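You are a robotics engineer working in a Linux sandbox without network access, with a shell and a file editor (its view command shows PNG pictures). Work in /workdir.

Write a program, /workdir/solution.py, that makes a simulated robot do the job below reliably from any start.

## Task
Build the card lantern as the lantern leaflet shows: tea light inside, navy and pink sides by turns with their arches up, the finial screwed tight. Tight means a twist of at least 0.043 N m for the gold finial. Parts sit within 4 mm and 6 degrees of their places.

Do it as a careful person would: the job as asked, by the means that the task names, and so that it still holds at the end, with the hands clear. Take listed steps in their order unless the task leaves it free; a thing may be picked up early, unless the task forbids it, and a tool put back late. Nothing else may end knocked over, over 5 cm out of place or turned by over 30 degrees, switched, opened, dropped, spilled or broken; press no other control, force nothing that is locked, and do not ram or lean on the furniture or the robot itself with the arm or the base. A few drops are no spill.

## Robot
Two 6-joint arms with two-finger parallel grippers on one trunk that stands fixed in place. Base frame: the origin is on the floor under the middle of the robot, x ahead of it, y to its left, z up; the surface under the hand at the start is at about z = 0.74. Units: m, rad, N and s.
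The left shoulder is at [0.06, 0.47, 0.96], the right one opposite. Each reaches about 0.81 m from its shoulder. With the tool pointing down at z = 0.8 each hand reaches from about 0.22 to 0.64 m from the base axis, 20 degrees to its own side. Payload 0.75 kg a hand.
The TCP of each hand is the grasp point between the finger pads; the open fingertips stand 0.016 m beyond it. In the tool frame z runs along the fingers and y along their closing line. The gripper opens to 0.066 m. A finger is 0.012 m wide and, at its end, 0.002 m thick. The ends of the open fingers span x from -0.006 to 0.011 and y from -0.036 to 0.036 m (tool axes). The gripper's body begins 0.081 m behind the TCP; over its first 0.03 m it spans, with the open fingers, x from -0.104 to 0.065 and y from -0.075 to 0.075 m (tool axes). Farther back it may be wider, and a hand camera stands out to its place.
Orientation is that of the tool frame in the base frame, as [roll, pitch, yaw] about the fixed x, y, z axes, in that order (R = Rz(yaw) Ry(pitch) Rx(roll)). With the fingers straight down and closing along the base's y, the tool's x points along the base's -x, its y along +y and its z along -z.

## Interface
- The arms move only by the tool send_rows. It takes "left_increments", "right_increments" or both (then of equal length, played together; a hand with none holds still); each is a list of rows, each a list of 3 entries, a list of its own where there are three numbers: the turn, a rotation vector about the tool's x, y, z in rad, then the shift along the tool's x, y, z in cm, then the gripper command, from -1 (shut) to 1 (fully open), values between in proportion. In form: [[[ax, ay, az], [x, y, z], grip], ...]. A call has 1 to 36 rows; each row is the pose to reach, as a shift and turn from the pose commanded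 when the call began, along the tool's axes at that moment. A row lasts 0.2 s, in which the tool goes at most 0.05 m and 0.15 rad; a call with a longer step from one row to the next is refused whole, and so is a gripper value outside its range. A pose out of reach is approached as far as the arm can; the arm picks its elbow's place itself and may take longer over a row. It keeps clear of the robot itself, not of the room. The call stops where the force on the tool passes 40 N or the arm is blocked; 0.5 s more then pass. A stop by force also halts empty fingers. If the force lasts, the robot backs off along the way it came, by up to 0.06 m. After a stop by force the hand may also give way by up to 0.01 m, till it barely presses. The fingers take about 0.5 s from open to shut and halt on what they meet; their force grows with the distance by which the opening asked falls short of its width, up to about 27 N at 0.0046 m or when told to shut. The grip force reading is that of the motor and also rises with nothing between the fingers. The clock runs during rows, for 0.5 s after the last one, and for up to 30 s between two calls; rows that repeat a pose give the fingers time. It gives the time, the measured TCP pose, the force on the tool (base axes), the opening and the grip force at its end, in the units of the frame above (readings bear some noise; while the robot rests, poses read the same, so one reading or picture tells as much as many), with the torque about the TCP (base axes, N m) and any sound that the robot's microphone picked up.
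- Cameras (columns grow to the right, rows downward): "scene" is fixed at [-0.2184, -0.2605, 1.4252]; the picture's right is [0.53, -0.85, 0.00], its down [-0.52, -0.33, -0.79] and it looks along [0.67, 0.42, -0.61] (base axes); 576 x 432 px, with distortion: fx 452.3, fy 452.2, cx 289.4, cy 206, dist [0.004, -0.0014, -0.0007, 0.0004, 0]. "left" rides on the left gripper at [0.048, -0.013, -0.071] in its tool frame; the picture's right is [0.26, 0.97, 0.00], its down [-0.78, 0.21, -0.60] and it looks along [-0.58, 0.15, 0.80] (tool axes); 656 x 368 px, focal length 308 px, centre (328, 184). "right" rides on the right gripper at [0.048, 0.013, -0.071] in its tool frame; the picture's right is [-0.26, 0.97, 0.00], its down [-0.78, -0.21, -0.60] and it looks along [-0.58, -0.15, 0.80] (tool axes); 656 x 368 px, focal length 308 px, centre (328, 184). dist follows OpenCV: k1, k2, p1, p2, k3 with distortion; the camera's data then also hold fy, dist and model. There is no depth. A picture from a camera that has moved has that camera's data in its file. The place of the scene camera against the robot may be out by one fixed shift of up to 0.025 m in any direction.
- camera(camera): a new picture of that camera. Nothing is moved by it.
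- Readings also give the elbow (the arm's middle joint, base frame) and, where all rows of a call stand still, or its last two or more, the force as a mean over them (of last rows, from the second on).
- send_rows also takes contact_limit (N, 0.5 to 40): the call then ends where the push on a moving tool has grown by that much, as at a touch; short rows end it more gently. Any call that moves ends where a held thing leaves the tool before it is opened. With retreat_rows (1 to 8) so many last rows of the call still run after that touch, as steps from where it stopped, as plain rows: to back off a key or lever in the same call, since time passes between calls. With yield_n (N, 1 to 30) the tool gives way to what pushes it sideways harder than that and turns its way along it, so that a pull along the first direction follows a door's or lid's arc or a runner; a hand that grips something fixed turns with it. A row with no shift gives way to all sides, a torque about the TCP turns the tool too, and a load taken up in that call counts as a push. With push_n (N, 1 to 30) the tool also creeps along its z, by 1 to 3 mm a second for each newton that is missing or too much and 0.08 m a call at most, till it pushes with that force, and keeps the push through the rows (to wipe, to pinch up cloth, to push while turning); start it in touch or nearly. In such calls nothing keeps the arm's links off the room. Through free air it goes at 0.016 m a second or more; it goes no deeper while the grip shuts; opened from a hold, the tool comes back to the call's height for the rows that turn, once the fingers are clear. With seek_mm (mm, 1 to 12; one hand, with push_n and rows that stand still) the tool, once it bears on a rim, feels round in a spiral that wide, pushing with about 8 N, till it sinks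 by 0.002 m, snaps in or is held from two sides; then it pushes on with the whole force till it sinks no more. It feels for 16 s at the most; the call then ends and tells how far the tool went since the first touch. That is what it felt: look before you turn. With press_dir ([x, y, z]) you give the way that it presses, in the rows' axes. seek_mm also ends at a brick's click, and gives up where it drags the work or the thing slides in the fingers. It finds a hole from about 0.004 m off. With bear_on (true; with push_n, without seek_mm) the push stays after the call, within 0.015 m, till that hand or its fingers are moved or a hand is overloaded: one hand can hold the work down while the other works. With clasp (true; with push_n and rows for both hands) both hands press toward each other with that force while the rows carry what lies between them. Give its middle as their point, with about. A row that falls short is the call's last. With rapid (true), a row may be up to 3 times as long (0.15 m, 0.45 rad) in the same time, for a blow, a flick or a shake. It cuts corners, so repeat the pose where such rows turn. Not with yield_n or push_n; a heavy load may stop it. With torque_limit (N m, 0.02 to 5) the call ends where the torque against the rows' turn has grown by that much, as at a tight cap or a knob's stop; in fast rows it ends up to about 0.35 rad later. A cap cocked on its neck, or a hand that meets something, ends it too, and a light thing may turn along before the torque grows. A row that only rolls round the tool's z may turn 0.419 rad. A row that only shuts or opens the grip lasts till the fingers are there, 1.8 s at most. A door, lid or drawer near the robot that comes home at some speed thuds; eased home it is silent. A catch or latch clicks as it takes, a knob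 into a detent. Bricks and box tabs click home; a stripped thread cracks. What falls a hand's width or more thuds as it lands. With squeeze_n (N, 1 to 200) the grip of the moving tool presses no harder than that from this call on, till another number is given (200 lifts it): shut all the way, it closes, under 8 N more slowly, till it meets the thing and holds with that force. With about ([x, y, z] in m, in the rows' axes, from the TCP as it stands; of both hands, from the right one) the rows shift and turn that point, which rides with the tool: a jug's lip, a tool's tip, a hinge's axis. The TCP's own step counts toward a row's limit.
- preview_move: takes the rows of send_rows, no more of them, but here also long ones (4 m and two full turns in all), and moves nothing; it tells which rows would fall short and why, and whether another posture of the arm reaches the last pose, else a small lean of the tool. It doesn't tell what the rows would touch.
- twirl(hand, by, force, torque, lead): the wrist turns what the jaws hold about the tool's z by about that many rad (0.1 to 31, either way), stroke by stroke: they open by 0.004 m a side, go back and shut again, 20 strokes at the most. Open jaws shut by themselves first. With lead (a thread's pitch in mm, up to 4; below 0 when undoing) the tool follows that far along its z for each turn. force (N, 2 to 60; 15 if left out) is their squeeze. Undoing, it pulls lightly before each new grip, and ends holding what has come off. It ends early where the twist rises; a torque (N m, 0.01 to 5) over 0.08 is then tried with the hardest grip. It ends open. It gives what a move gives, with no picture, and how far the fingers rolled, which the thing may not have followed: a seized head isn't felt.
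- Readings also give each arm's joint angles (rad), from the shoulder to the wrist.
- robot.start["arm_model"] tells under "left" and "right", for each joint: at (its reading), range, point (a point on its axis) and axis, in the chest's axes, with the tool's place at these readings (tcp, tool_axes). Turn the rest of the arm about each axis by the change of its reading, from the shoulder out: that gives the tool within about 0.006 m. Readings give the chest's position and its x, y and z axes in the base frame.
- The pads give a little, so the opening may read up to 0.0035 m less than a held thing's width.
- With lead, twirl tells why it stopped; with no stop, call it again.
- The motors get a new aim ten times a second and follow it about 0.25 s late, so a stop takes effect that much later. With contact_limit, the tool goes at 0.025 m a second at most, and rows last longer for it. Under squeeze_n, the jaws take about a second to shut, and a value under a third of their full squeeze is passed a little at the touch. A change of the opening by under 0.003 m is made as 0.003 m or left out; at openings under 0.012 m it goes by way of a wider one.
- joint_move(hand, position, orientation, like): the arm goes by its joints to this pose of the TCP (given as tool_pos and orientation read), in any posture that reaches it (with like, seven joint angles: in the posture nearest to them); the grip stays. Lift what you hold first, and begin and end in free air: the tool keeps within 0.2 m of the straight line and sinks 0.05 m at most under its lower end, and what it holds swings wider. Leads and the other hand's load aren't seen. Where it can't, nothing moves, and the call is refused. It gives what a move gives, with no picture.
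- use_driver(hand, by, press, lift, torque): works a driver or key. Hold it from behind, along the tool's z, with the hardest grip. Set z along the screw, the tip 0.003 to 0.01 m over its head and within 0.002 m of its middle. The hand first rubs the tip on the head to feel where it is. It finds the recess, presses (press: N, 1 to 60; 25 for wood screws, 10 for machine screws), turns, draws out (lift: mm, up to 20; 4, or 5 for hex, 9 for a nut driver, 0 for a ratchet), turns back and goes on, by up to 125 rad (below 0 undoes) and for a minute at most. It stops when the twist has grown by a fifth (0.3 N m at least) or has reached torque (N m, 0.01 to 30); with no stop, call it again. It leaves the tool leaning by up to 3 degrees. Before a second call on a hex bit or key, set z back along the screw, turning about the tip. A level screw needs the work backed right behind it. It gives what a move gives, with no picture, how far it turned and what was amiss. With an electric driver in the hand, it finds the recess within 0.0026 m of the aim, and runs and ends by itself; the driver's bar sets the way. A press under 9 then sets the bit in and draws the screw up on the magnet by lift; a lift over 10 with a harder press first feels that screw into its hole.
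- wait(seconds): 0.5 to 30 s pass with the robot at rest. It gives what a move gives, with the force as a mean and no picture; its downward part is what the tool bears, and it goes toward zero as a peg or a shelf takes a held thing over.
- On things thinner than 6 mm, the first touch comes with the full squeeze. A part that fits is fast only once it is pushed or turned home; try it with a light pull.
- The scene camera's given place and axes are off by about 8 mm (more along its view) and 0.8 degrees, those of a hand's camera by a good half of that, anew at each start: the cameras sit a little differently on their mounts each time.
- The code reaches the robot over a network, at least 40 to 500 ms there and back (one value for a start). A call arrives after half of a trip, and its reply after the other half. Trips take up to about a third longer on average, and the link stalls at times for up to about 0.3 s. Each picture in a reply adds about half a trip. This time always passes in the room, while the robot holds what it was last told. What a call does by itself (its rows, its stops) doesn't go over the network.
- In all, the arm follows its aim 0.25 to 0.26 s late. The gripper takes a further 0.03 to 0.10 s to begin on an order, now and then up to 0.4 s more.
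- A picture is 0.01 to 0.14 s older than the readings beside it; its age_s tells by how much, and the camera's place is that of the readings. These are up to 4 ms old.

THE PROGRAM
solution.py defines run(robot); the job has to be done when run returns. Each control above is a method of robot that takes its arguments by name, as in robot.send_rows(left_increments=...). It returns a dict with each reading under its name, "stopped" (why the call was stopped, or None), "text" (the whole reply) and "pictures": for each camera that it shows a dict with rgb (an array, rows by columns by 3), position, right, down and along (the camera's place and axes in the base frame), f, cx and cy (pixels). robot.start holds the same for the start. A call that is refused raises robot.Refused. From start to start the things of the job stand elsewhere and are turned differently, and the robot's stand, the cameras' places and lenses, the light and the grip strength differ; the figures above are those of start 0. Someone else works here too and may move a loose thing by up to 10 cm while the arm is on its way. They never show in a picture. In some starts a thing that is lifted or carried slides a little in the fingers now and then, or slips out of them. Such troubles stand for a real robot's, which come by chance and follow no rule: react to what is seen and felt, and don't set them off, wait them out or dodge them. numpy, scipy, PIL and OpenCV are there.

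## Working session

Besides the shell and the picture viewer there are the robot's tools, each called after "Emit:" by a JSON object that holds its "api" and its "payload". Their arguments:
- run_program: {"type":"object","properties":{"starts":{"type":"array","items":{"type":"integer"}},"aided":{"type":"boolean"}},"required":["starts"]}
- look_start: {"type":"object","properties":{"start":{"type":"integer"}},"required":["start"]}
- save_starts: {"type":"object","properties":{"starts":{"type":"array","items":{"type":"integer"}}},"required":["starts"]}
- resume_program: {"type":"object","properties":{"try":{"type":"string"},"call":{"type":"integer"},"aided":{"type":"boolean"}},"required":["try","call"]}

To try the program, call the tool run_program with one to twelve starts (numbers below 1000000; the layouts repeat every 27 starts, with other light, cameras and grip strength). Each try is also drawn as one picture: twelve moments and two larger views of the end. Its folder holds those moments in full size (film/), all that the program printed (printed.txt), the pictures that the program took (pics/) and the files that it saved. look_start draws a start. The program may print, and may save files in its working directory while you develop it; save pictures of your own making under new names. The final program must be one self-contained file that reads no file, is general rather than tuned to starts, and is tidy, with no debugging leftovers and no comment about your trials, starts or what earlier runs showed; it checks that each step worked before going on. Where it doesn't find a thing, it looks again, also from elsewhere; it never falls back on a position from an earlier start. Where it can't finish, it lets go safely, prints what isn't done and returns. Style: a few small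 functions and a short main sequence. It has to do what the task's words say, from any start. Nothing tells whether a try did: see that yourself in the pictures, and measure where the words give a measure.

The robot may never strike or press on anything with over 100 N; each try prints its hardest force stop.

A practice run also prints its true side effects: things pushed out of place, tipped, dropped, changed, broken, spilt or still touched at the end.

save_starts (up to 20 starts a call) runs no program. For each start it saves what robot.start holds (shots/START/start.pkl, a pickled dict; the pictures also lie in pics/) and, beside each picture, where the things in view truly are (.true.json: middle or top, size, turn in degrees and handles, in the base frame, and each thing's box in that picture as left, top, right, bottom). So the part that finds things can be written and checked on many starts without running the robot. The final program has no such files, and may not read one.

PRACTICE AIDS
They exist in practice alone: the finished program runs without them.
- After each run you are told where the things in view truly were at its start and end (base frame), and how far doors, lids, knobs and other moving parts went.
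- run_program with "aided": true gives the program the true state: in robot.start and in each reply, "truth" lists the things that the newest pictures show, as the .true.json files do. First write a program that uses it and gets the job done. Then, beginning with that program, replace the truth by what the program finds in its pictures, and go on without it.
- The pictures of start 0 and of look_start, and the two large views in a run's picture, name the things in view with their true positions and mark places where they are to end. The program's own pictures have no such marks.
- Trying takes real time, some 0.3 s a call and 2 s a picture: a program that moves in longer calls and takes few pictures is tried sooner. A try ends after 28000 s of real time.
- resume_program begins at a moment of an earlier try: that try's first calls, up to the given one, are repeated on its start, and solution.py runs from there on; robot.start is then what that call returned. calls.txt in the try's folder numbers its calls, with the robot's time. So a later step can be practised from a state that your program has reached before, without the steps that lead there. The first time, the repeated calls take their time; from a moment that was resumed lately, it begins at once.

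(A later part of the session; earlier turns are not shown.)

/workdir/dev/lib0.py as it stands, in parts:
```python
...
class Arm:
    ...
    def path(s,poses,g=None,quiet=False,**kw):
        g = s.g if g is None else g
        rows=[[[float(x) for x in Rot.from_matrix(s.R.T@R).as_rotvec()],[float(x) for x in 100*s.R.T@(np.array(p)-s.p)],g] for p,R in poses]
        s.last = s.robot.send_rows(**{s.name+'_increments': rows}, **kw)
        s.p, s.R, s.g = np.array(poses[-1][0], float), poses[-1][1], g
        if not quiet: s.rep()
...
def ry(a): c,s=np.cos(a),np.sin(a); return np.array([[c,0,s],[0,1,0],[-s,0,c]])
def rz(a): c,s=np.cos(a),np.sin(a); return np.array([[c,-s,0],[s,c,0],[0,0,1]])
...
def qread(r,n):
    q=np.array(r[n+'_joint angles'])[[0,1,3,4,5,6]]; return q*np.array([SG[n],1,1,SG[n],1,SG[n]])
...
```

View /workdir/dev/a.png

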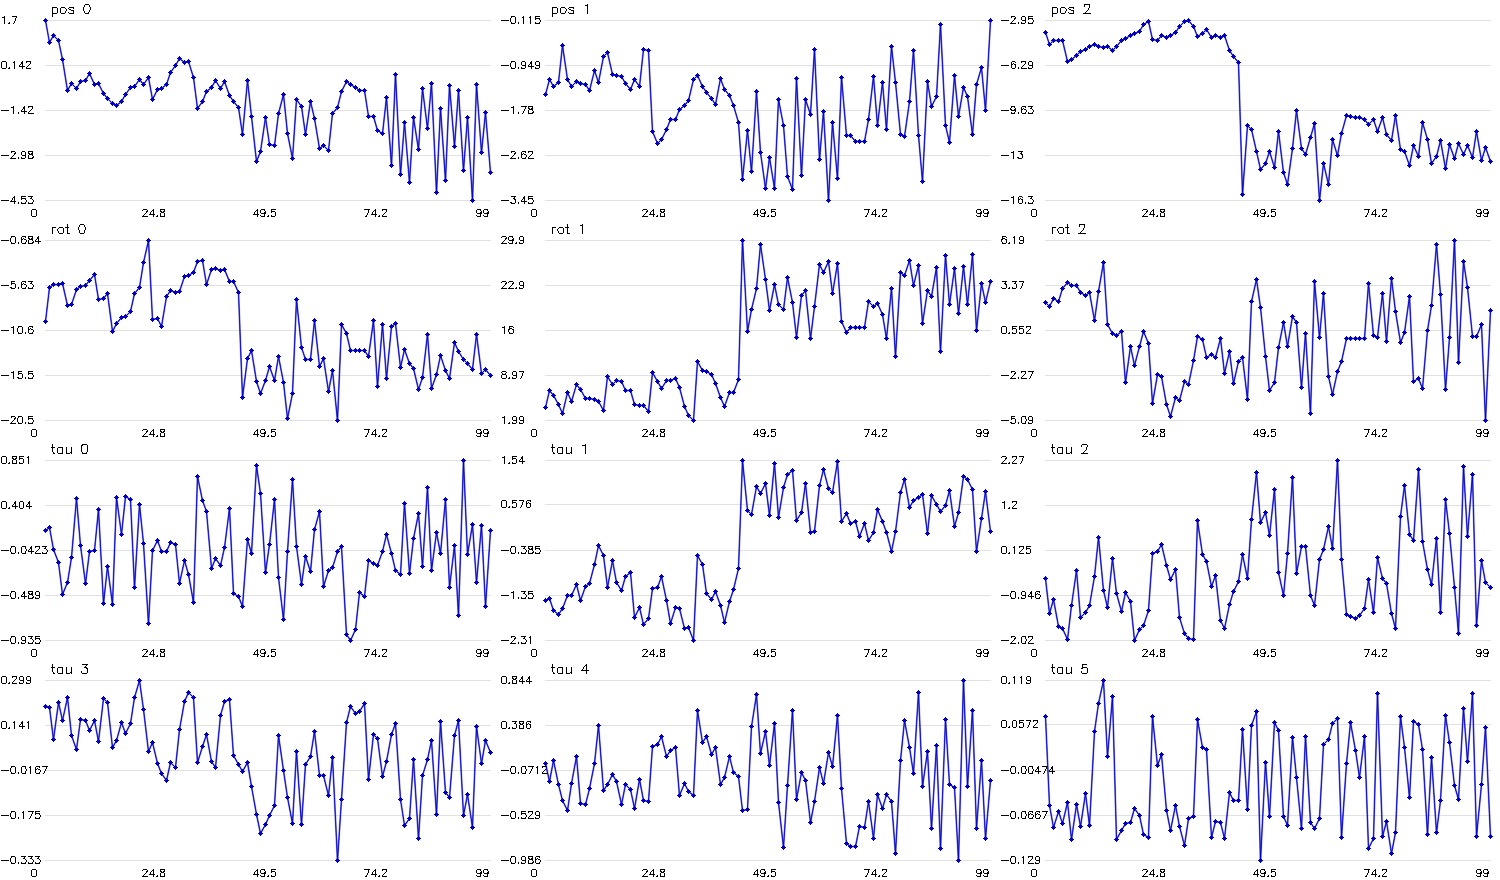

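```bash
cd /workdir; cat > dev/a11.py <<'E'
import sys; sys.path.insert(0,'dev')
from lib0 import *
np.set_printoptions(precision=2,suppress=True,linewidth=150)
def grav(q):
    A=ry(q[1]); B=ry(q[1]+q[2]); C=B@rz(q[3]); z=(C@ry(q[4]))[:,2]
    e=(A@[0.05955,0,.3])[0]; f=0.3*B[0,2]; h=0.1*z
    t3=np.cross(B[:,2],h)[2]; t4=np.cross(C[:,1],h)[2]
    t2=0.75*f/2+0.75*(f+h[0]); t1=t2+(0.45+1.5)*e
    return 9.81*np.array([0,t1,t2,-0.75*t3,-0.75*t4,0])
rows=[]
for st in (0,1):
    log=pickle.load(open(f'runs/005_start{st}/log.pkl','rb'))
    for b in range(4):
        B=log[70*b:70*b+70]; n=B[0][0]
        C=np.array([x[2] for x in B]); Q=np.array([qread(x[3],n) for x in B]); e=(Q-C)*1e3
        mid=(np.percentile(e,90,0)+np.percentile(e,10,0))/2; hw=(np.percentile(e,90,0)-np.percentile(e,10,0))/2
        print(st,n,C[0],'tau',grav(C[0])[1:5],'mid',mid,'band',hw)
E
python dev/a11.py; python - <<'E'
import pickle,numpy as np
for k in (0,5,13):
    s=pickle.load(open(f'/workdir/shots/{k}/start.pkl','rb')); print(s['chest position'],s['chest axes'])
print(s['arm_model']['left'])
E
```

```text
0 left [-0.91  0.45  1.33  0.42  0.57 -0.66] tau [ 7.28  3.78 -0.16  0.47] mid [ 1.   23.07  7.42 -4.13  2.51  3.89] band [ 3.25 17.51  5.5   5.33  7.5   4.53]
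0 left [-0.6   0.16  1.63 -0.03  1.26 -0.6 ] tau [5.36 3.3  0.02 0.07] mid [-0.7  15.2   5.98 -0.41  3.34  1.09] band [ 3.01 12.2   7.57  5.27  5.55  4.22]
0 right [ 0.85  0.45  1.33 -0.48  0.57  0.6 ] tau [7.29 3.78 0.18 0.46] mid [-0.25 21.55  8.21  3.88  4.76 -3.15] band [ 3.   15.51  6.3   7.08  5.8   7.25]
0 right [ 0.54  0.16  1.63 -0.03  1.26  0.54] tau [5.36 3.3  0.02 0.07] mid [-0.8  17.4   5.54  1.5   2.12 -1.33] band [ 3.5  12.61  7.04  4.5   5.78  5.03]
1 left [-0.91  0.45  1.33  0.42  0.57 -0.66] tau [ 7.28  3.78 -0.16  0.47] mid [ 0.23 23.55  6.85 -3.91  3.62  4.76] band [ 4.02 17.49  6.18  5.    6.43  5.64]
1 left [-0.6   0.16  1.63 -0.03  1.26 -0.6 ] tau [5.36 3.3  0.02 0.07] mid [-0.45 16.28  5.79  0.27  2.39  1.78] band [ 4.75 11.78  7.28  5.27  6.5   4.52]
1 right [ 0.85  0.45  1.33 -0.48  0.57  0.6 ] tau [7.29 3.78 0.18 0.46] mid [-0.25 21.15  5.95  2.2   4.03 -1.1 ] band [ 4.   14.96  6.53  5.85  4.98  5.2 ]
1 right [ 0.54  0.16  1.63 -0.03  1.26  0.54] tau [5.36 3.3  0.02 0.07] mid [-0.84 17.98  4.63  1.46  2.17 -1.3 ] band [ 4.53 12.03  6.88  4.54  5.27  4.  ]
[0.0001, -0.0001, 0.9599] [[1.0, 0.0, 0.0], [0.0, 1.0, 0.0], [0.0, 0.0, 1.0]]
[0.0002, 0.0, 0.96] [[1.0, 0.0, 0.0], [0.0, 1.0, 0.0], [0.0, 0.0, 1.0]]
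[-0.0001, 0.0, 0.9601] [[1.0, 0.0, 0.0], [0.0, 1.0, 0.0], [0.0, 0.0, 1.0]]
{'at': [-0.5791, 0.08168, 0.0, 1.83277, -0.00052, 1.25594, -0.57683], 'range': [[-3.05433, 3.05433], [-1.81514, 1.22173], [0.0, 0.0], [0.03491, 3.10669], [-3.05433, 3.05433], [-1.8326, 2.19911], [-3.05433, 3.05433]], 'point': [[0.06, 0.47, -0.048], [0.06, 0.47, 0.0], [0.06, 0.47, 0.0], [0.1302, 0.5159, 0.2941], [0.2878, 0.6189, 0.2267], [0.3666, 0.6705, 0.193], [0.364, 0.6689, 0.0883]], 'axis': [[0.0, 0.0, -1.0], [-0.5473, 0.8369, 0.0], [0.0, 0.0, 0.0], [-0.5473, 0.8369, 0.0], [-0.788, -0.5153, 0.337], [-0.5472, 0.837, 0.0006], [0.0245, 0.0153, 0.9996]], 'slides': [False, False, False, False, False, False, False], 'tcp': [0.3617, 0.6674, -0.0066], 'tool_axes': [[-0.9997, -0.0028, 0.0238], [-0.0032, 0.9999, -0.0153], [-0.0237, -0.0153, -0.9996]]}
```

```bash
mkdir -p /workdir/src; cd /workdir; cat > src/1_geometry.py <<'E'
"""Builds the card lantern with two arms.

Both hand cameras match edge models of the parts, and one Kalman filter keeps
the poses of all things together with the errors of the arms and cameras.
Lengths are in mm, poses are 4 x 4 matrices.
"""
from itertools import product

import cv2
import numpy as np
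from scipy.ndimage import gaussian_filter1d
from scipy.spatial.transform import Rotation

EYE = np.eye(4)
DEG = np.pi / 180
RNG = np.random.default_rng(0)


class Trouble(Exception):
    """A step did not work."""


# ---------------------------------------------------------------- geometry

def shift(x=0., y=0., z=0.):
    return np.array([[1, 0, 0, x], [0, 1, 0, y], [0, 0, 1, z], [0, 0, 0, 1.]])


def rx(a):
    c, s = np.cos(a), np.sin(a)
    return np.array([[1, 0, 0, 0], [0, c, -s, 0], [0, s, c, 0], [0, 0, 0, 1]])


def ry(a):
    c, s = np.cos(a), np.sin(a)
    return np.array([[c, 0, s, 0], [0, 1, 0, 0], [-s, 0, c, 0], [0, 0, 0, 1]])


def rz(a):
    c, s = np.cos(a), np.sin(a)
    return np.array([[c, -s, 0, 0], [s, c, 0, 0], [0, 0, 1, 0], [0, 0, 0, 1]])


def frame(axes, origin):
    u, _, v = np.linalg.svd(axes)
    T = shift(*origin)
    T[:3, :3] = u @ v
    return T


def inv(T):
    out = shift(*(-T[:3, 3] @ T[:3, :3]))
    out[:3, :3] = T[:3, :3].T
    return out


def apply(T, points):
    return np.asarray(points) @ T[:3, :3].T + T[:3, 3]


def twist(v):
    """The pose for a shift v[:3] and a rotation vector v[3:]."""
    T = shift(*v[:3])
    T[:3, :3] = cv2.Rodrigues(np.array(v[3:], float))[0]
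    return T


def untwist(T):
    return np.concatenate([T[:3, 3], Rotation.from_matrix(T[:3, :3]).as_rotvec()])


def norm(v):
    return np.linalg.norm(v, axis=-1)


def unit(v):
    return v / (norm(v)[..., None] + 1e-12)


def lever(points):
    """How points move with a small twist: an array of 3 x 6 matrices."""
    axes = np.broadcast_to(np.eye(3), (len(points), 3, 3))
    return np.concatenate([axes, np.cross(axes, points[:, None]).swapaxes(1, 2)], 2)


def ngon(radius, n, phase=0.):
    a = phase * DEG + 2 * np.pi * np.arange(n) / n
    return radius * np.c_[np.cos(a), np.sin(a)]


def hexagon(radius):
    return ngon(radius, 6, 30)


def rect(x0, x1, y0, y1):
    return np.array([[x0, y0], [x1, y0], [x1, y1], [x0, y1]], float)


def trigon(face, corner):
    """A triangle with cut corners, by the distances of its faces and corner flats."""
    half = (corner - face / 2) / np.sin(60 * DEG)
    return np.vstack([[[face, -half], [face, half]] @ rz(120 * DEG * k)[:2, :2].T for k in range(3)])


class Shape:
    """Edges to find in pictures, and convex solids that hide things or are in the way.

    An edge holds its two ends, the normals of its two faces, whether it shows
    only as an outline, and its slack: how far the real edge may lie off it.
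    """

    def __init__(self):
        self.edges, self.solids, self.points = np.zeros((0, 14)), [], np.zeros((0, 3))

    def add(self, a, b, n1, n2, smooth, slack):
        one = np.ones((len(a), 1))
        self.edges = np.r_[self.edges, np.c_[a, b, n1 * one, n2 * one, smooth * one[:, 0], slack * one]]

    def lines(self, corners, T, slack, closed=True):
        """Lines on the face that lies in the x-y plane of T."""
        a = apply(T, np.c_[corners, np.zeros(len(corners))])
        ends = (a, np.roll(a, -1, 0)) if closed else (a[::2], a[1::2])
        self.add(*ends, T[:3, 2], T[:3, 2], False, slack)
        return self

    def loft(self, sections, T=EYE, slack=None, skip=(), solid=True):
        """A body through sections (outline, height); without slack it has no edges to find."""
        rings = [apply(T, np.c_[p, np.full(len(p), z)]) for p, z in sections]
        ends = [np.roll(r, -1, 0) for r in rings]
        sides = [unit(np.cross(ends[k] - rings[k] + ends[k + 1] - rings[k + 1], rings[k + 1] - rings[k]))
                 for k in range(len(rings) - 1)]
        up = np.tile(T[:3, 2], (len(rings[0]), 1))
        faces = [-up, *sides, up]
        around = [(rings[k], ends[k], faces[k], faces[k + 1]) for k in range(len(rings))]
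        along = [(rings[k], rings[k + 1], np.roll(n, 1, 0), n) for k, n in enumerate(sides)]
        for k, (a, b, n1, n2) in enumerate(around + along):
            if slack is not None and k not in skip:
                self.add(a, b, n1, n2, (n1 * n2).sum(1) > 0.9, slack)
            if solid and (k < len(rings) or len(a) < 12):
                steps = np.linspace(0, 1, int(norm(b - a).max() / 6) + 2)[:-1, None, None]
                self.points = np.r_[self.points, (a + steps * (b - a)).reshape(-1, 3)]
        if solid:
            n, p = np.vstack([*sides, -up[0], up[0]]), np.vstack([*rings[:-1], rings[0][0], rings[-1][0]])
            self.solids.append(np.c_[n, -(n * p).sum(1)])
        return self

    def prism(self, outline, z0, z1, T=EYE, slack=None, **kw):
        return self.loft([(outline, z0), (outline, z1)], T, slack, **kw)


class Bulk:
    """The solids of several shapes at their poses."""

    def __init__(self, placed):
        solids = [s @ back for shape, T in placed for back in [inv(T)] for s in shape.solids]
        self.planes = np.vstack(solids).astype('f')
        self.starts = np.cumsum([0] + [len(s) for s in solids[:-1]])
        self.points = np.vstack([apply(T, shape.points) for shape, T in placed])

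    def heights(self, points):
        return self.planes[:, :3] @ points.T.astype('f') + self.planes[:, 3:]

    def distance(self, points):
        return np.maximum.reduceat(self.heights(points), self.starts).min(0)

    def gap(self, other):
        def near(a, b):
            close = ((a.points > b.points.min(0) - 40) & (a.points < b.points.max(0) + 40)).all(1)
            return b.distance(a.points[close]).min(initial=40)
        return min(near(self, other), near(other, self))

    def hides(self, points, eye):
        a, b = self.heights(eye[None]) + 0.3, self.heights(points) + 0.3
        t = a / (a - b + np.float32(1e-9))
        enter = np.maximum.reduceat(np.where(a > 0, np.where(b > 0, 2, t), 0), self.starts)
        leave = np.minimum.reduceat(np.where((a <= 0) & (b > 0), t, 1), self.starts)
        return (enter < leave).any(0)

E
cat > src/2_parts.py <<'E'

# ------------------------------------------------- the kit and the robot's body

PLINTH_TOP, POST_LENGTH, CARD_HEIGHT = 18., 121., 100.
SOCKETS = [rz((30 + 60 * k) * DEG) @ shift(52) for k in range(6)]
STAND = [shift(x, y) @ rz(np.pi) for x in (17, 75) for y in (160, 212, 264)]
RACK = [shift(x, y) for x in (13, 79) for y in (-130, -206, -282)]
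RING_REST = shift(-117, 205, 9)
MAT = rect(-215, 125, -317, 317)


def board_shape():
    """The board with all that is fixed on it; its origin is under the plinth's middle."""
    s = Shape().prism(hexagon(70), 0, PLINTH_TOP, slack=0.05, skip=[0])
    s.lines(ngon(19.6, 32), shift(z=PLINTH_TOP), 0.1)
    for T in SOCKETS:
        s.lines(trigon(5.8, 8.8), T @ shift(z=PLINTH_TOP), 0.05)
    s.prism(rect(-1, 93.2, 142, 282), 0, 18, slack=0.2, skip=[0])
    for T in RACK:
        s.prism(rect(-8.5, 8.5, -19, 19), 0, 16, T)
    for y in (-330, 317):
        s.prism(rect(-215, 125, y, y + 13), 0, 14)
    return s.lines([[125, -300], [125, 300], [-215, -300], [-215, 300]], EYE, 1., closed=False)


def post_shape():
    s = Shape().prism(trigon(5.5, 8.5), 0, POST_LENGTH, slack=0.05)
    for k in range(3):
        s.lines([[z, y] for y in (-1.2, 1.2) for z in (0, -POST_LENGTH)],
                rz(120 * DEG * k) @ shift(5.5) @ ry(90 * DEG), 0.1, closed=False)
    return s


def card_shape():
    return Shape().prism(rect(-1, 1, -23, 23), 0, CARD_HEIGHT, slack=0.05)


def ring_shape():
    s = Shape().prism(hexagon(68), 0, 7, slack=0.05, solid=False).lines(hexagon(34), shift(z=7), 0.05)
    for k, T in enumerate(SOCKETS):
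        s.lines(trigon(6.07, 9.07), T @ shift(z=7), 0.05)
        s.prism(np.array([[29.4, -17], [58.9, -34], [58.9, 34], [29.4, 17]]), 0, 7, rz(60 * DEG * k))
    return s


def roof_shape():
    s = Shape().loft([(hexagon(71), 8.5), (hexagon(14.9), 38.7)], slack=0.3, skip=[1, 2])
    s.prism(hexagon(14.9), 38.7, 52.5, slack=0.1).prism(ngon(2.75, 16), 52.5, 60, slack=0.1)
    return s.prism(hexagon(33), 0, 8.5)


def tea_light_shape():
    return Shape().prism(ngon(18.5, 32), 0, 17.5, slack=0.2).prism(ngon(4, 6), 17.5, 36)


def finial_shape():
    return Shape().loft([(ngon(r, 20), z) for r, z in ((8, 0), (11, 5), (11, 15), (9, 20), (1, 22))], slack=0.5)


BOARD, POST, CARD, RING = board_shape(), post_shape(), card_shape(), ring_shape()
ROOF, TEA_LIGHT, FINIAL = roof_shape(), tea_light_shape(), finial_shape()
ROOM = Shape().prism(rect(-260, 400, -600, 700), -60, 0).loft(
    [(rect(185, 400, -500, 600), 0), (rect(260, 400, -500, 600), 350)])
ROOM.points = ROOM.points[:1]

FINGER = Shape().loft([(rect(-27, 27, 0, 28), -80), (rect(-19, 19, 0, 23), -40)]).loft(
    [(rect(-19, 19, 0, 23), -40), (rect(-5.5, 5.5, 0, 2), 16)])
PALM = Shape().prism(rect(-22, 22, -75, 75), -108, -75).prism(rect(-30, 24, -28, 28), -225, -80)
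PALM.prism(rect(-104, -25, -32, 32), -137, -92).prism(rect(20, 65, -25, 25), -97, -74)
LINK = Shape().prism(rect(-30, 30, -35, 35), -20, 300)
HAND_CAMERA = {side: frame([[.25573 * s, -.77551, -.57722], [.96675, .20508 * s, .15277 * s], [0, -.59709, .80217]],
                           [48.12, -12.72 * s, -70.74]) for side, s in (('left', 1), ('right', -1))}


def hand_parts(tool, opening):
    return [(PALM, tool), (FINGER, tool @ shift(y=opening / 2)), (FINGER, tool @ rz(np.pi) @ shift(y=opening / 2))]


class Chain:
    """The kinematics of one arm."""

    LOW = np.array([-3.05, -1.81, 0.2, -3.05, -1.83, -3.05])
    HIGH = np.array([3.05, 1.22, 3.1, 3.05, 2.19, 3.05])
    ELBOW, FOREARM, HAND = np.array([59.55, 0, 300]), 300., 199.7

    def __init__(self, shoulder):
        self.shoulder = shoulder

    def links(self, q):
        upper = shift(*self.shoulder) @ rz(q[0]) @ ry(q[1])
        fore = upper @ shift(*self.ELBOW) @ ry(q[2])
        return upper, fore, fore @ shift(z=self.FOREARM) @ rz(q[3]) @ ry(q[4]) @ rz(q[5]) @ shift(z=self.HAND)

    def tool(self, q):
        return self.links(q)[2]

    def solve(self, T, near):
        """The joint angles for a tool pose that are nearest to `near`, or None."""
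        w = T[:3, 3] - self.HAND * T[:3, 2] - self.shoulder
        a, b, lean = norm(self.ELBOW), self.FOREARM, np.arctan2(self.ELBOW[0], self.ELBOW[2])
        cos = (w @ w - a * a - b * b) / (2 * a * b)
        if cos > 1:
            return None
        bend, pan = np.arccos(max(cos, -1)), np.arctan2(w[1], w[0])
        rise = np.arctan2(np.hypot(w[0], w[1]), w[2]) - np.arctan2(b * np.sin(bend), a + b * np.cos(bend))
        M = (rz(pan) @ ry(rise + bend)).T @ T
        q = np.array([pan, rise - lean, bend + lean, np.arctan2(M[1, 2], M[0, 2]),
                      np.arccos(np.clip(M[2, 2], -1, 1)), np.arctan2(M[2, 1], -M[2, 0])])
        both = (np.array([q, q * [1, 1, 1, 1, -1, 1] + [0, 0, 0, np.pi, 0, np.pi]]) + np.pi) % (2 * np.pi) - np.pi
        return both[np.abs(both - near).sum(1).argmin()]

    def sag(self, q):
        """How far gravity pulls each joint off its command."""
        elbow = (self.ELBOW[0] * np.cos(q[1]) + self.ELBOW[2] * np.sin(q[1])) / 1000
        s, c = np.sin(q[1] + q[2]), np.cos(q[1] + q[2])
        hand = s * np.cos(q[4]) + c * np.cos(q[3]) * np.sin(q[4])
        fore = 3.31 * s + 0.74 * hand
        roll = -0.74 * s * np.sin(q[3]) * np.sin(q[4])
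        pitch = 0.74 * (c * np.sin(q[4]) + s * np.cos(q[3]) * np.cos(q[4]))
        return np.array([0, 3.05 * (fore + 19.1 * elbow), 1.75 * fore, 20 * roll, 2 + 4 * pitch, 0]) / 1000

E
cat > src/3_vision.py <<'E'

# ------------------------------------------------------------------ estimation

class World:
    """A Kalman filter over the poses of the things and the errors of the arms and cameras."""

    def __init__(self):
        self.x, self.P = np.zeros(0), np.zeros((0, 0))
        self.things, self.arms = [], []

    def states(self, sigmas):
        index = len(self.x) + np.arange(len(sigmas))
        self.x, self.P = np.pad(self.x, (0, len(index))), np.pad(self.P, (0, len(index)))
        self.loosen(index, sigmas)
        return index

    def loosen(self, index, sigmas, keep=0.):
        """Forgets all but the share `keep` of these states and adds the doubt `sigmas`."""
        self.x[index] *= keep
        self.P[index] *= keep
        self.P[:, index] *= keep
        self.P[index, index] += np.square(sigmas)

    def relative(self, a, b):
        """The pose of b in a, and how it changes with the states."""
        A, B = a.pose(self.x), b.pose(self.x)
        T, J = inv(A) @ B, np.zeros((6, len(self.x)))
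        in_a, in_b = set(a.depends()), set(b.depends())
        for i in in_a | in_b:
            x = self.x.copy()
            x[i] += 1e-5
            D = inv(T) @ inv(a.pose(x) if i in in_a else A) @ (b.pose(x) if i in in_b else B) / 1e-5
            J[:, i] = *D[:3, 3], D[2, 1], D[0, 2], D[1, 0]
        return T, J

    def gain(self, J, H, P):
        return P @ J.T @ np.linalg.inv(np.eye(6) + H @ J @ P @ J.T)

    def fuse(self, a, b, seen, H, pull):
        """Takes in a pose of b in a, with the curvature H and the slope `pull` of its likelihood."""
        prior = self.x
        for _ in range(3):
            T, J = self.relative(a, b)
            K = self.gain(J, H, self.P)
            self.x = prior + K @ (pull + H @ (untwist(inv(T) @ seen) + J @ (self.x - prior)))
        self.P = self.P - K @ H @ J @ self.P
        self.P = (self.P + self.P.T) / 2

    def placed(self, without=()):
        return [(t.shape, t.pose()) for t in self.things if t not in without]


def doubt(mm, degrees):
    return np.r_[np.broadcast_to(mm, 3), np.broadcast_to(degrees, 3) * DEG]


class Node:
    """A frame with an uncertain pose in its parent's frame."""

    def __init__(self, world, parent, rest, sigmas):
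        self.world, self.parent, self.rest, self.index = world, parent, rest, world.states(sigmas)

    def depends(self):
        return [*self.index, *(self.parent.depends() if self.parent else [])]

    def local(self, x=None):
        return self.rest @ twist((self.world.x if x is None else x)[self.index])

    def pose(self, x=None):
        return (self.parent.pose(x) if self.parent else EYE) @ self.local(x)

    def attach(self, parent, rest, sigmas):
        self.parent, self.rest = parent, rest
        self.world.loosen(self.index, sigmas)


class Thing(Node):
    def __init__(self, world, name, shape, parent, rest, sigmas):
        super().__init__(world, parent, rest, sigmas)
        self.name, self.shape = name, shape
        world.things.append(self)


class Lens:
    """Projects the edges of shapes into a camera's picture."""

    def __init__(self, focal, centre, size):
        self.focal, self.centre, self.size = focal, np.array(centre) - 0.5, np.array(size)

    def project(self, points):
        return self.focal * points[..., :2] / np.maximum(points[..., 2:], 1) + self.centre

    def samples(self, shape, T, step=3.):
        """Points on the edges that face the camera: (edge, point, pixel, normal in the picture)."""
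        a, b, n1, n2 = np.split(shape.edges[:, :12], 4, 1)
        view = inv(T)[:3, 3] - (a + b) / 2
        front1, front2 = (view * n1).sum(1) > 0, (view * n2).sum(1) > 0
        A, B = apply(T, a), apply(T, b)
        length = np.clip(norm(self.project(A) - self.project(B)), 1e-3, 600)
        shown = np.where(shape.edges[:, 12] > 0, front1 != front2, front1 | front2) & (length > 1.5)
        count = shown * np.clip((length - 3) // step, 1, 120 // step).astype(int)
        edge = np.repeat(np.arange(len(a)), count)
        rank = np.arange(len(edge)) - np.repeat(np.cumsum(count) - count, count)
        t = 0.5 + ((rank + 0.5) / count[edge] - 0.5) * np.maximum(1 - 3 / length[edge], 0)
        points = a[edge] + (b - a)[edge] * t[:, None]
        seen = apply(T, points)
        pixels = self.project(seen)
        along = unit(self.project(seen + 1e-3 * (B - A)[edge]) - pixels)
        keep = (seen[:, 2] > 20) & (pixels > 4).all(1) & (pixels < self.size - 5).all(1)
        return edge[keep], points[keep], pixels[keep], along[keep, ::-1] * [-1, 1]

    def flow(self, T, points):
        """How the pixels of points move with a small twist of their thing."""
        p = apply(T, points)
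        slope = np.concatenate([np.broadcast_to(np.eye(2), (len(p), 2, 2)), -p[:, :2, None] / p[:, 2:, None]], 2)
        return self.focal / p[:, 2:, None] * slope @ T[:3, :3] @ lever(points)

    def visible(self, shape, T, others, step=3.):
        """The samples that neither the shape itself nor `others` (in the camera's frame) hide."""
        found = self.samples(shape, T, step)
        points, eye = apply(T, found[1]), np.zeros(3)
        keep = ~Bulk([(shape, T)]).hides(points, eye)
        keep[keep] = ~others.hides(points[keep], eye)
        return [v[keep] for v in found]

    def weights(self, shape, T, edge, points, pixels, normals):
        """The weight of each sample: none where edges crowd, and little for each of many on one edge."""
        apart = pixels[:, None] - pixels
        across, along = (apart * normals[:, None]).sum(2), (apart * normals[:, None, ::-1] * [1, -1]).sum(2)
        crowded = ((np.abs(across) < 2.2) & (np.abs(along) < 2) & (np.abs(normals @ normals.T) > 0.98)
                   & (edge[:, None] != edge)).any(1)
        bias = 0.1 ** 2 + (shape.edges[edge, 13] * self.focal / apply(T, points)[:, 2]) ** 2
        return np.where(crowded, 0.03, 1) / (0.2 ** 2 + bias * np.bincount(edge)[edge])


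class Picture:
    """One picture, in which the things' edges are found and their poses measured."""

    def __init__(self, camera, data):
        rgb, focal, centre = np.ascontiguousarray(data['rgb']), data['f'], (data['cx'], data['cy'])
        if 'dist' in data:
            given = np.array([[focal, 0, centre[0]], [0, data['fy'], centre[1]], [0, 0, 1]])
            wanted = np.array([[focal, 0, centre[0]], [0, focal, centre[1]], [0, 0, 1]])
            rgb = cv2.undistort(rgb, given, np.array(data['dist']), None, wanted)
        self.camera, self.world, self.rgb = camera, camera.world, rgb.astype('f')
        self.lens = Lens(focal, centre, rgb.shape[1::-1])
        self.linear = 200 * (self.rgb / 200) ** 2.2
        soft = cv2.GaussianBlur(self.rgb, (0, 0), 0.8)
        gx, gy = cv2.Sobel(soft, -1, 1, 0) / 8, cv2.Sobel(soft, -1, 0, 1) / 8
        xx, xy, yy = (gx * gx).sum(2), (gx * gy).sum(2), (gy * gy).sum(2)
        strength, angle = np.sqrt(xx + yy), np.arctan2(2 * xy, xx - yy)
        strength = strength ** 2 / (strength ** 2 + 7 ** 2)
        self.oriented = np.dstack([strength * np.exp(4 * np.cos(angle - k * np.pi / 4) - 4) for k in range(8)]).astype('f')
        self.blurred = {}

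    def evidence(self, pixels, normals, blur):
        """How much of an edge of the right direction lies near these pixels."""
        if blur not in self.blurred:
            near = cv2.GaussianBlur(self.oriented, (0, 0), blur)
            self.blurred[blur] = np.pad(np.sqrt(near * (0.6 + blur) / 1.6), ((1, 1), (1, 1), (0, 0)))
        way = np.round(np.arctan2(normals[:, 1], normals[:, 0]) * 8 / np.pi).astype(int) % 8
        u = np.clip(pixels + 1.5, 0, self.lens.size + 1).astype(int)
        return self.blurred[blur][u[..., 1], u[..., 0], way]

    def offsets(self, pixels, normals, reach):
        """How far along each normal the nearest clear edge lies; nan where there is none."""
        s = np.arange(-reach - 2, reach + 2.1, 0.5)
        line = pixels[:, None] + normals[:, None] * s[:, None]
        side = normals[:, None, ::-1] * [1, -1]
        profile = sum(cv2.remap(self.linear, (line + k * side).astype('f'), None, cv2.INTER_CUBIC) for k in (-1, 0, 1)) / 3
        g = 2 * norm(gaussian_filter1d(profile, 1.2, axis=1, order=1))
        contrast = (g / np.sqrt(np.maximum(norm(profile), 4)))[:, 1:-1]
        a, b, c = g[:, :-2], g[:, 1:-1], g[:, 2:]
        at = s[1:-1] + 0.25 * np.clip((a - c) / np.minimum(a - 2 * b + c, -1e-6), -2, 2)
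        score = ((b > a) & (b >= c) & (contrast > 0.3) & (np.abs(at) <= reach)) \
            * np.sqrt(np.minimum(contrast, 2)) * np.exp(-(at / reach) ** 2)
        best = score.argmax(1)[:, None]
        return np.where(score.max(1) > 0, np.take_along_axis(at, best, 1)[:, 0], np.nan)

    def search(self, shape, T, S, others):
        """Likely poses within the doubt S round T, by annealing a swarm on the edge evidence."""
        _, points, pixels, normals = self.lens.visible(shape, T, others)
        if len(points) < 12:
            return []
        some = RNG.permutation(len(points))[:250]
        points, normals, root = points[some], normals[some], np.linalg.cholesky(S + 1e-12 * np.eye(6))
        _, spread, axes = np.linalg.svd((normals[:, None] @ self.lens.flow(T, points))[:, 0] @ root, full_matrices=False)
        spread, root = spread / np.sqrt(len(points)), root @ axes.T
        if norm(spread) < 0.7:
            return [T]
        swarm = RNG.normal(size=(1500, 6)) * 1.3
        for blur in [b for b in (8, 8, 4, 4, 2, 2) if b < 0.6 * norm(spread)] + [1, 1, 0.5]:
            moves = swarm @ root.T
            turned = points.astype('f') @ (T[:3, :3] @ Rotation.from_rotvec(moves[:, 3:]).as_matrix()).swapaxes(1, 2).astype('f')
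            pixels = self.lens.project(turned + apply(T, moves[:, :3])[:, None].astype('f'))
            score = self.evidence(pixels, normals, blur).mean(1) - 0.003 * (swarm ** 2).sum(1)
            best = swarm[np.argsort(-score)[:50]]
            jitter = RNG.normal(size=(1000, 6)) * np.minimum(0.6 * blur / (spread + 1e-9), 0.5)
            swarm = np.r_[best, np.tile(best, (20, 1)) + jitter]
        picks = [best[0]]
        for pick in best:
            if len(picks) < 3 and min(norm((pick - p) * spread) for p in picks) > 1.5:
                picks.append(pick)
        return [T @ twist(root @ p) for p in picks]

    def refine(self, shape, T, expected, S, others):
        """Fits the edges closely: (share of them found, pose, curvature and slope of the likelihood)."""
        stiff = np.linalg.inv(S + 1e-12 * np.eye(6))
        for reach in (3.5, 2.5, 2):
            edge, points, pixels, normals = self.lens.visible(shape, T, others)
            if len(points) < 12:
                return 0, T, None, None
            found = self.offsets(pixels, normals, reach)
            weight = self.lens.weights(shape, T, edge, points, pixels, normals) * np.isfinite(found)
            aims = pixels + np.nan_to_num(found)[:, None] * normals
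            for _ in range(3):
                miss = ((aims - self.lens.project(apply(T, points))) * normals).sum(1)
                J = (normals[:, None] @ self.lens.flow(T, points))[:, 0]
                WJ = J.T * weight / (1 + (miss / (0.3 * reach - 0.25)) ** 2)
                step = np.linalg.solve(WJ @ J + stiff, WJ @ miss + stiff @ untwist(inv(T) @ expected))
                T = T @ twist(step)
        good = np.isfinite(found) * np.exp(-(miss / 0.8) ** 2)
        return good.mean(), T, WJ @ J, WJ @ (miss - J @ step)

    def others(self, thing):
        placed = self.world.placed([thing]) + [part for arm in self.world.arms for part in arm.parts()]
        back = inv(self.camera.pose())
        return Bulk([(shape, back @ T) for shape, T in placed])

    def measure(self, thing, least=0.5):
        """Measures the thing's pose; tells whether it was seen."""
        T, J = self.world.relative(self.camera, thing)
        S, others = J @ self.world.P @ J.T, self.others(thing)
        fits = [self.refine(thing.shape, start, T, S, others) for start in self.search(thing.shape, T, S, others)]
        share, *fit = max(fits, key=lambda f: f[0], default=[0])
        trace('fit', self, thing, share, T, S, fit)
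        if share >= least:
            self.world.fuse(self.camera, thing, *fit)
        return share >= least

E
cat > src/4_arm.py <<'E'

# ------------------------------------------------------------------------ arms

class Arm(Node):
    """One arm. As a node it is the true tool frame, which lies off the readings."""

    def __init__(self, world, robot, side):
        super().__init__(world, None, EYE, doubt(0.5, 0.12))
        self.robot, self.side, self.sign = robot, side, 1 if side == 'left' else -1
        self.chain = Chain(1000 * np.array(robot.start['chest position']) + [60, 470 * self.sign, 0])
        self.offset, self.flex = world.states([2 * DEG] * 6), world.states([1.] * 4)
        self.camera = Node(world, self, HAND_CAMERA[side], doubt(4, 0.5))
        self.q, self.held = None, None
        self.read(robot.start)
        self.command, self.grip = self.chain.tool(self.q - self.chain.sag(self.q)), self.opening / 33 - 1
        world.arms.append(self)

    def read(self, reply):
        turn = Rotation.from_euler('xyz', reply[self.side + '_orientation']).as_matrix()
        rough = np.array(reply[self.side + '_joint angles'])[[0, 1, 3, 4, 5, 6]] * self.mirror()
        q = self.chain.solve(frame(turn, 1000 * np.array(reply[self.side + '_tool_pos'])), rough)
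        q = rough if q is None or np.abs(q - rough).max() > 0.03 else q
        if self.q is not None:
            keep = np.exp(-0.01 - norm(q - self.q))
            self.world.loosen(self.index, doubt(0.5, 0.12) * np.sqrt(1 - keep ** 2), keep)
        self.q, self.opening = q, 1000 * reply[self.side + '_opening']

    def mirror(self):
        return np.array([-self.sign, 1, 1, -self.sign, 1, -self.sign])

    def depends(self):
        return [*self.index, *self.offset, *self.flex]

    def error(self, q, x):
        return x[self.offset] + self.chain.sag(q) * [0, *x[self.flex], 0]

    def pose(self, x=None, q=None):
        x, q = self.world.x if x is None else x, self.q if q is None else q
        return self.chain.tool(q + self.error(q, x)) @ self.local(x)

    def parts(self, q=None, opening=None):
        q = self.q if q is None else q
        upper, fore, tool = self.chain.links(q + self.error(q, self.world.x))
        return hand_parts(tool @ self.local(), self.opening if opening is None else opening) + [(LINK, upper), (LINK, fore)]

E
cat > mk.py <<'E'
import sys,glob
src=''.join(open(f).read() for f in sorted(glob.glob('/workdir/src/[0-9]*.py')))
open('/workdir/dev/core.py','w').write(src+'\ndef trace(*a): pass\n')
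if len(sys.argv)>1:
    if sys.argv[1]=='final':
        import re
        open('/workdir/solution.py','w').write(re.sub(r'(?m)^ *trace\(.*\n','',src).rstrip()+'\n')
    else:
        open('/workdir/solution.py','w').write(src+'\n'+''.join(open(f).read() for f in ['/workdir/dev/harness.py']+sys.argv[1:]))
E
python mk.py
cat > dev/t1.py <<'E'
import sys,pickle,time; sys.path.insert(0,'dev')
import core; from core import *
np.set_printoptions(precision=2,suppress=True,linewidth=170)
log=pickle.load(open('runs/006_start0/log.pkl','rb')); st=pickle.load(open('shots/0/start.pkl','rb'))
robot=type('R',(),{'start':st})
w=World(); arms={s:Arm(w,robot,s) for s in('left','right')}
board=Thing(w,'board',BOARD,None,shift(508,2,754),doubt([12,12,8],[.1,.1,1.5]))
for k,T in enumerate(STAND): Thing(w,f'post{k}',POST,board,T,doubt([.3,.3,.1],[1,1,2]))
for k,T in enumerate(RACK): Thing(w,f'card{k}',CARD,board,T,doubt([.5,1,.1],[.2,1.5,1]))
Thing(w,'ring',RING,board,RING_REST,doubt([1,1,.2],[.2,.2,1]))
Thing(w,'roof',ROOF,board,shift(-155,-193)@rz(27*DEG),doubt([5,5,.2],[.2,.2,10]))
Thing(w,'tea',TEA_LIGHT,board,shift(-137,42),doubt([5,5,.2],[.2,.2,.1]))
Thing(w,'fin',FINIAL,board,shift(-108,-52),doubt([5,5,.2],[.2,.2,.1]))
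out=[]
def tr(kind,pic,thing,share,T,S,fit):
    if fit and share>0:
        d=untwist(inv(T)@fit[0]); m=d@np.linalg.solve(S,d)
        out.append(f'{thing.name} {share:.2f} m{m:.0f}'+(f' d{d[:3]}{d[3:]/DEG}' if thing.name=='board' else ''))
core.trace=tr
if __name__=='__main__':
  for k,l in enumerate(log):
    if l['tag'] in('grip',): continue
    for a in arms.values(): a.read(l['read'])
    t=time.time(); p=Picture(arms[l['arm']].camera,l['pic']); out.clear()
    if p.measure(board,0.4):
        for th in w.things[1:]: p.measure(th)
    print(k,l['arm'][0],'%.1fs'%(time.time()-t),' | '.join(out))
  sd=np.sqrt(np.diag(w.P))
  for a in arms.values():
    print('off',w.x[a.offset]/DEG,sd[a.offset]/DEG,'flex',w.x[a.flex],sd[a.flex]); print('mount',w.x[a.camera.index]/doubt(1,1),sd[a.camera.index]/doubt(1,1))
  for t in w.things: print(t.name,untwist(t.local())/doubt(1,1),sd[t.index]/doubt(1,1))
E
python dev/t1.py
```

```text
0 r 0.5s board 0.96 m2 d[-7.85  2.45 -5.44][ 0.51  1.17 -2.78] | card1 0.56 m4 | card2 0.66 m1 | card3 0.84 m1 | card5 0.42 m10 | ring 0.89 m0 | roof 0.88 m0 | tea 0.90 m1 | fin 0.93 m0
1 r 0.2s board 0.95 m0 d[0.47 1.2  0.35][0.05 0.04 0.  ] | card0 0.62 m1
2 r 0.3s board 0.94 m5 d[0.28 0.05 0.64][ 0.19 -0.06 -0.21] | post3 0.91 m0 | post4 0.95 m0 | post5 0.99 m0 | card0 0.79 m1 | card3 0.47 m1
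3 r 0.2s board 0.96 m2 d[ 0.23  0.21 -0.39][-0.04  0.    0.1 ] | card0 0.46 m0 | tea 0.65 m2 | fin 0.63 m1
4 r 0.2s board 0.92 m4 d[1.5  0.99 0.21][ 0.19 -0.18  0.08] | card0 0.43 m0 | card3 0.64 m1 | roof 0.91 m0 | fin 0.73 m0
10 r 0.2s board 0.97 m1 d[0.52 0.91 0.42][ 0.03 -0.07  0.04] | card0 0.71 m1 | roof 0.86 m0 | tea 0.60 m1 | fin 0.68 m0
11 r 0.3s board 0.94 m2 d[-0.64 -0.57 -0.55][-0.01  0.07  0.09] | post0 0.79 m0 | post3 0.75 m0 | post4 0.54 m0 | card1 0.37 m0 | roof 0.93 m0 | fin 0.57 m0
12 r 0.3s board 0.93 m1 d[0.09 0.53 0.62][ 0.05 -0.07  0.04] | card0 0.62 m1 | card1 0.67 m3 | card2 0.59 m0 | card3 0.93 m0 | card4 0.83 m1 | roof 0.75 m2 | tea 0.75 m1 | fin 0.77 m0
13 r 0.3s board 0.61 m0 d[0.07 0.   0.11][ 0.   -0.01 -0.  ] | card0 0.90 m1 | card1 0.93 m2 | card2 0.87 m1 | card3 0.95 m0 | card4 0.98 m0 | card5 0.87 m1 | roof 0.78 m0
14 r 0.0s 
15 r 0.5s board 0.91 m1 d[-0.94  0.14 -1.22][-0.02  0.15  0.09] | post0 0.68 m0 | post1 0.68 m0 | post2 0.65 m0 | post3 0.73 m0 | post4 0.71 m0 | post5 0.84 m1 | card0 0.70 m1 | card1 0.60 m2 | card2 0.55 m0 | card3 0.64 m2 | card5 0.74 m0 | roof 0.83 m2 | fin 0.68 m0
16 r 0.3s board 0.66 m6 d[-1.57  0.94 -0.25][0.03 0.17 0.1 ] | card0 0.35 m4 | card1 0.93 m8 | card2 0.55 m2 | card3 0.46 m1 | card4 0.73 m1 | card5 0.63 m4 | roof 0.15 m0
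17 r 0.3s board 0.90 m3 d[ 1.16 -0.23 -0.49][-0.06 -0.06 -0.11] | card0 0.72 m0 | card1 0.86 m5 | card2 0.67 m1 | card3 0.75 m4 | card4 0.80 m5 | card5 0.82 m2
18 r 0.3s board 0.93 m1 d[ 0.46 -0.12 -0.56][-0.07 -0.02 -0.02] | card0 0.79 m1 | card1 0.87 m1 | card2 0.82 m3 | card3 0.78 m1 | card4 0.59 m1 | card5 0.70 m2 | roof 0.72 m2
19 r 0.2s board 0.70 m1 d[0.66 0.34 0.55][ 0.06 -0.02 -0.06] | card1 0.71 m1 | card2 0.73 m0 | card4 0.78 m0 | card5 0.77 m0 | roof 0.88 m0 | fin 0.74 m0
20 l 0.6s board 0.65 m4 d[-12.96   8.34   5.77][-1.98  2.23  2.88] | post0 0.71 m0 | post1 0.82 m0 | post2 0.92 m0 | post3 0.82 m0 | post4 0.77 m0 | post5 0.87 m1 | ring 0.97 m1
21 l 0.3s board 0.81 m1 d[ 0.16  0.54 -0.82][0.06 0.03 0.03] | post0 0.28 m0 | post1 0.80 m0 | post2 0.72 m0 | post3 0.78 m1 | post4 0.80 m0 | post5 0.93 m1
22 l 0.3s board 0.76 m3 d[ 0.29  0.26 -0.81][ 0.25  0.09 -0.02] | post0 0.19 m0 | post1 0.77 m0 | post2 0.86 m0 | post3 0.91 m1 | post4 0.79 m0 | post5 0.91 m1 | ring 0.52 m0
23 l 0.4s board 0.91 m3 d[ 4.62  3.15 -1.6 ][ 0.34 -0.48 -0.03] | post0 0.88 m0 | post1 0.79 m1 | post2 0.88 m0 | post3 0.69 m1 | post4 0.94 m0 | post5 0.82 m0 | card3 0.69 m0 | card4 0.48 m0 | ring 0.81 m1
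24 l 0.3s board 0.63 m3 d[-1.41 -1.1   0.66][-0.08  0.05 -0.15] | post0 0.88 m7 | post1 0.84 m3 | post2 0.91 m0 | post3 0.73 m8 | post4 0.84 m0 | post5 0.84 m0 | ring 0.97 m7
25 l 0.2s board 0.97 m0 d[ 0.11  0.07 -0.15][ 0.01  0.   -0.  ] | post0 0.85 m0 | post1 0.82 m0 | post2 0.83 m0 | ring 0.95 m2
26 l 0.3s board 0.89 m1 d[-0.22 -0.73  0.29][-0.04 -0.03 -0.08] | post0 0.84 m0 | post1 0.80 m0 | post2 0.83 m0 | post3 0.65 m0 | post4 0.75 m0 | post5 0.87 m0 | ring 0.91 m2
27 l 0.3s board 0.93 m0 d[ 0.03 -0.05 -0.32][0.01 0.07 0.02] | post0 0.80 m1 | post2 0.29 m0 | ring 0.96 m1 | tea 0.79 m2 | fin 0.85 m0
28 l 0.3s board 0.94 m7 d[-1.5  -0.36  0.62][-0.06 -0.02 -0.07] | card0 0.57 m0 | card1 0.69 m0 | card2 0.46 m0 | card3 0.73 m0 | ring 0.97 m1 | tea 0.81 m1 | fin 0.67 m0
29 l 0.3s board 0.93 m4 d[-0.53  0.3   0.88][-0.07 -0.05 -0.02] | post0 0.71 m0 | card3 0.48 m1 | fin 0.54 m0
30 l 0.2s board 0.93 m1 d[-0.15 -0.38  0.03][-0.01  0.02 -0.01] | card3 0.58 m1 | card4 0.42 m1
36 l 0.3s board 0.93 m3 d[-0.5   0.26  0.58][-0.06  0.03 -0.12] | card0 0.75 m2 | card1 0.77 m1 | card2 0.73 m2 | card3 0.83 m0 | roof 0.69 m0 | tea 0.88 m1 | fin 0.68 m0
37 l 0.3s board 0.94 m2 d[ 0.09  0.39 -0.36][0.02 0.   0.02] | card0 0.58 m1 | card1 0.87 m1 | roof 0.82 m0 | fin 0.66 m0
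off [-0.98  0.45 -0.42  2.56  0.01  0.37] [0.06 0.27 0.21 0.08 0.16 0.49] flex [-0.06 -0.19 -0.38  0.39] [0.12 0.63 0.4  0.73]
mount [-5.47  1.75  3.75 -0.71 -0.44 -0.15] [0.46 0.4  0.63 0.06 0.29 0.38]
off [ 0.46 -0.09 -0.08 -1.32 -0.23 -2.09] [0.06 0.25 0.22 0.07 0.15 0.49] flex [ 0.04  0.24 -0.03  0.05] [0.11 0.66 0.48 0.73]
mount [ 0.84 -0.1   0.26  0.09 -0.   -0.03] [0.57 0.61 0.65 0.08 0.29 0.39]
board [502.39   9.76 750.24  -0.06   0.07  -0.06] [0.52 0.68 1.18 0.06 0.06 0.06]
post0 [  17.05  159.96    0.01   -0.02   -0.12 -179.91] [0.09 0.07 0.06 0.05 0.07 0.28]
post1 [  17.05  211.96   -0.01   -0.04   -0.08 -179.92] [0.13 0.07 0.06 0.04 0.08 0.3 ]
post2 [  17.16  264.06   -0.02    0.04    0.06 -179.88] [0.12 0.08 0.06 0.05 0.07 0.24]
post3 [  75.11  159.95   -0.01    0.05   -0.12 -179.77] [0.11 0.08 0.06 0.05 0.08 0.29]
post4 [ 75.08 211.91  -0.02  -0.03   0.07 179.87] [0.12 0.1  0.06 0.05 0.08 0.32]
post5 [ 75.2  264.03  -0.01  -0.16  -0.1  179.91] [0.15 0.1  0.08 0.06 0.1  0.42]
card0 [  13.04 -129.93   -0.01    0.07   -1.28   -0.04] [0.06 0.05 0.06 0.06 0.06 0.08]
card1 [  13.21 -206.03    0.09    0.04   -1.4    -0.09] [0.07 0.08 0.06 0.06 0.07 0.09]
card2 [  13.04 -282.08   -0.09   -0.09   -1.28    0.16] [0.1  0.1  0.07 0.07 0.08 0.13]
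card3 [  78.98 -129.94    0.      0.08   -1.16   -0.14] [0.1  0.11 0.07 0.09 0.09 0.17]
card4 [  79.3  -205.95   -0.01    0.14   -1.47    0.  ] [0.17 0.11 0.08 0.08 0.12 0.26]
card5 [  79.7  -282.12    0.05   -0.11   -1.66   -0.31] [0.16 0.14 0.08 0.09 0.1  0.22]
ring [-116.86  205.04    9.05    0.01   -0.     -0.01] [0.06 0.05 0.08 0.04 0.04 0.02]
roof [-154.99 -192.92    0.03    0.06   -0.08   26.58] [0.09 0.11 0.1  0.08 0.08 0.15]
tea [-136.98   42.08    0.22   -0.31   -0.1     0.  ] [0.05 0.06 0.06 0.11 0.13 0.1 ]
fin [-108.04  -51.99   -0.24    0.02   -0.03   -0.  ] [0.08 0.07 0.08 0.19 0.19 0.1 ]
```

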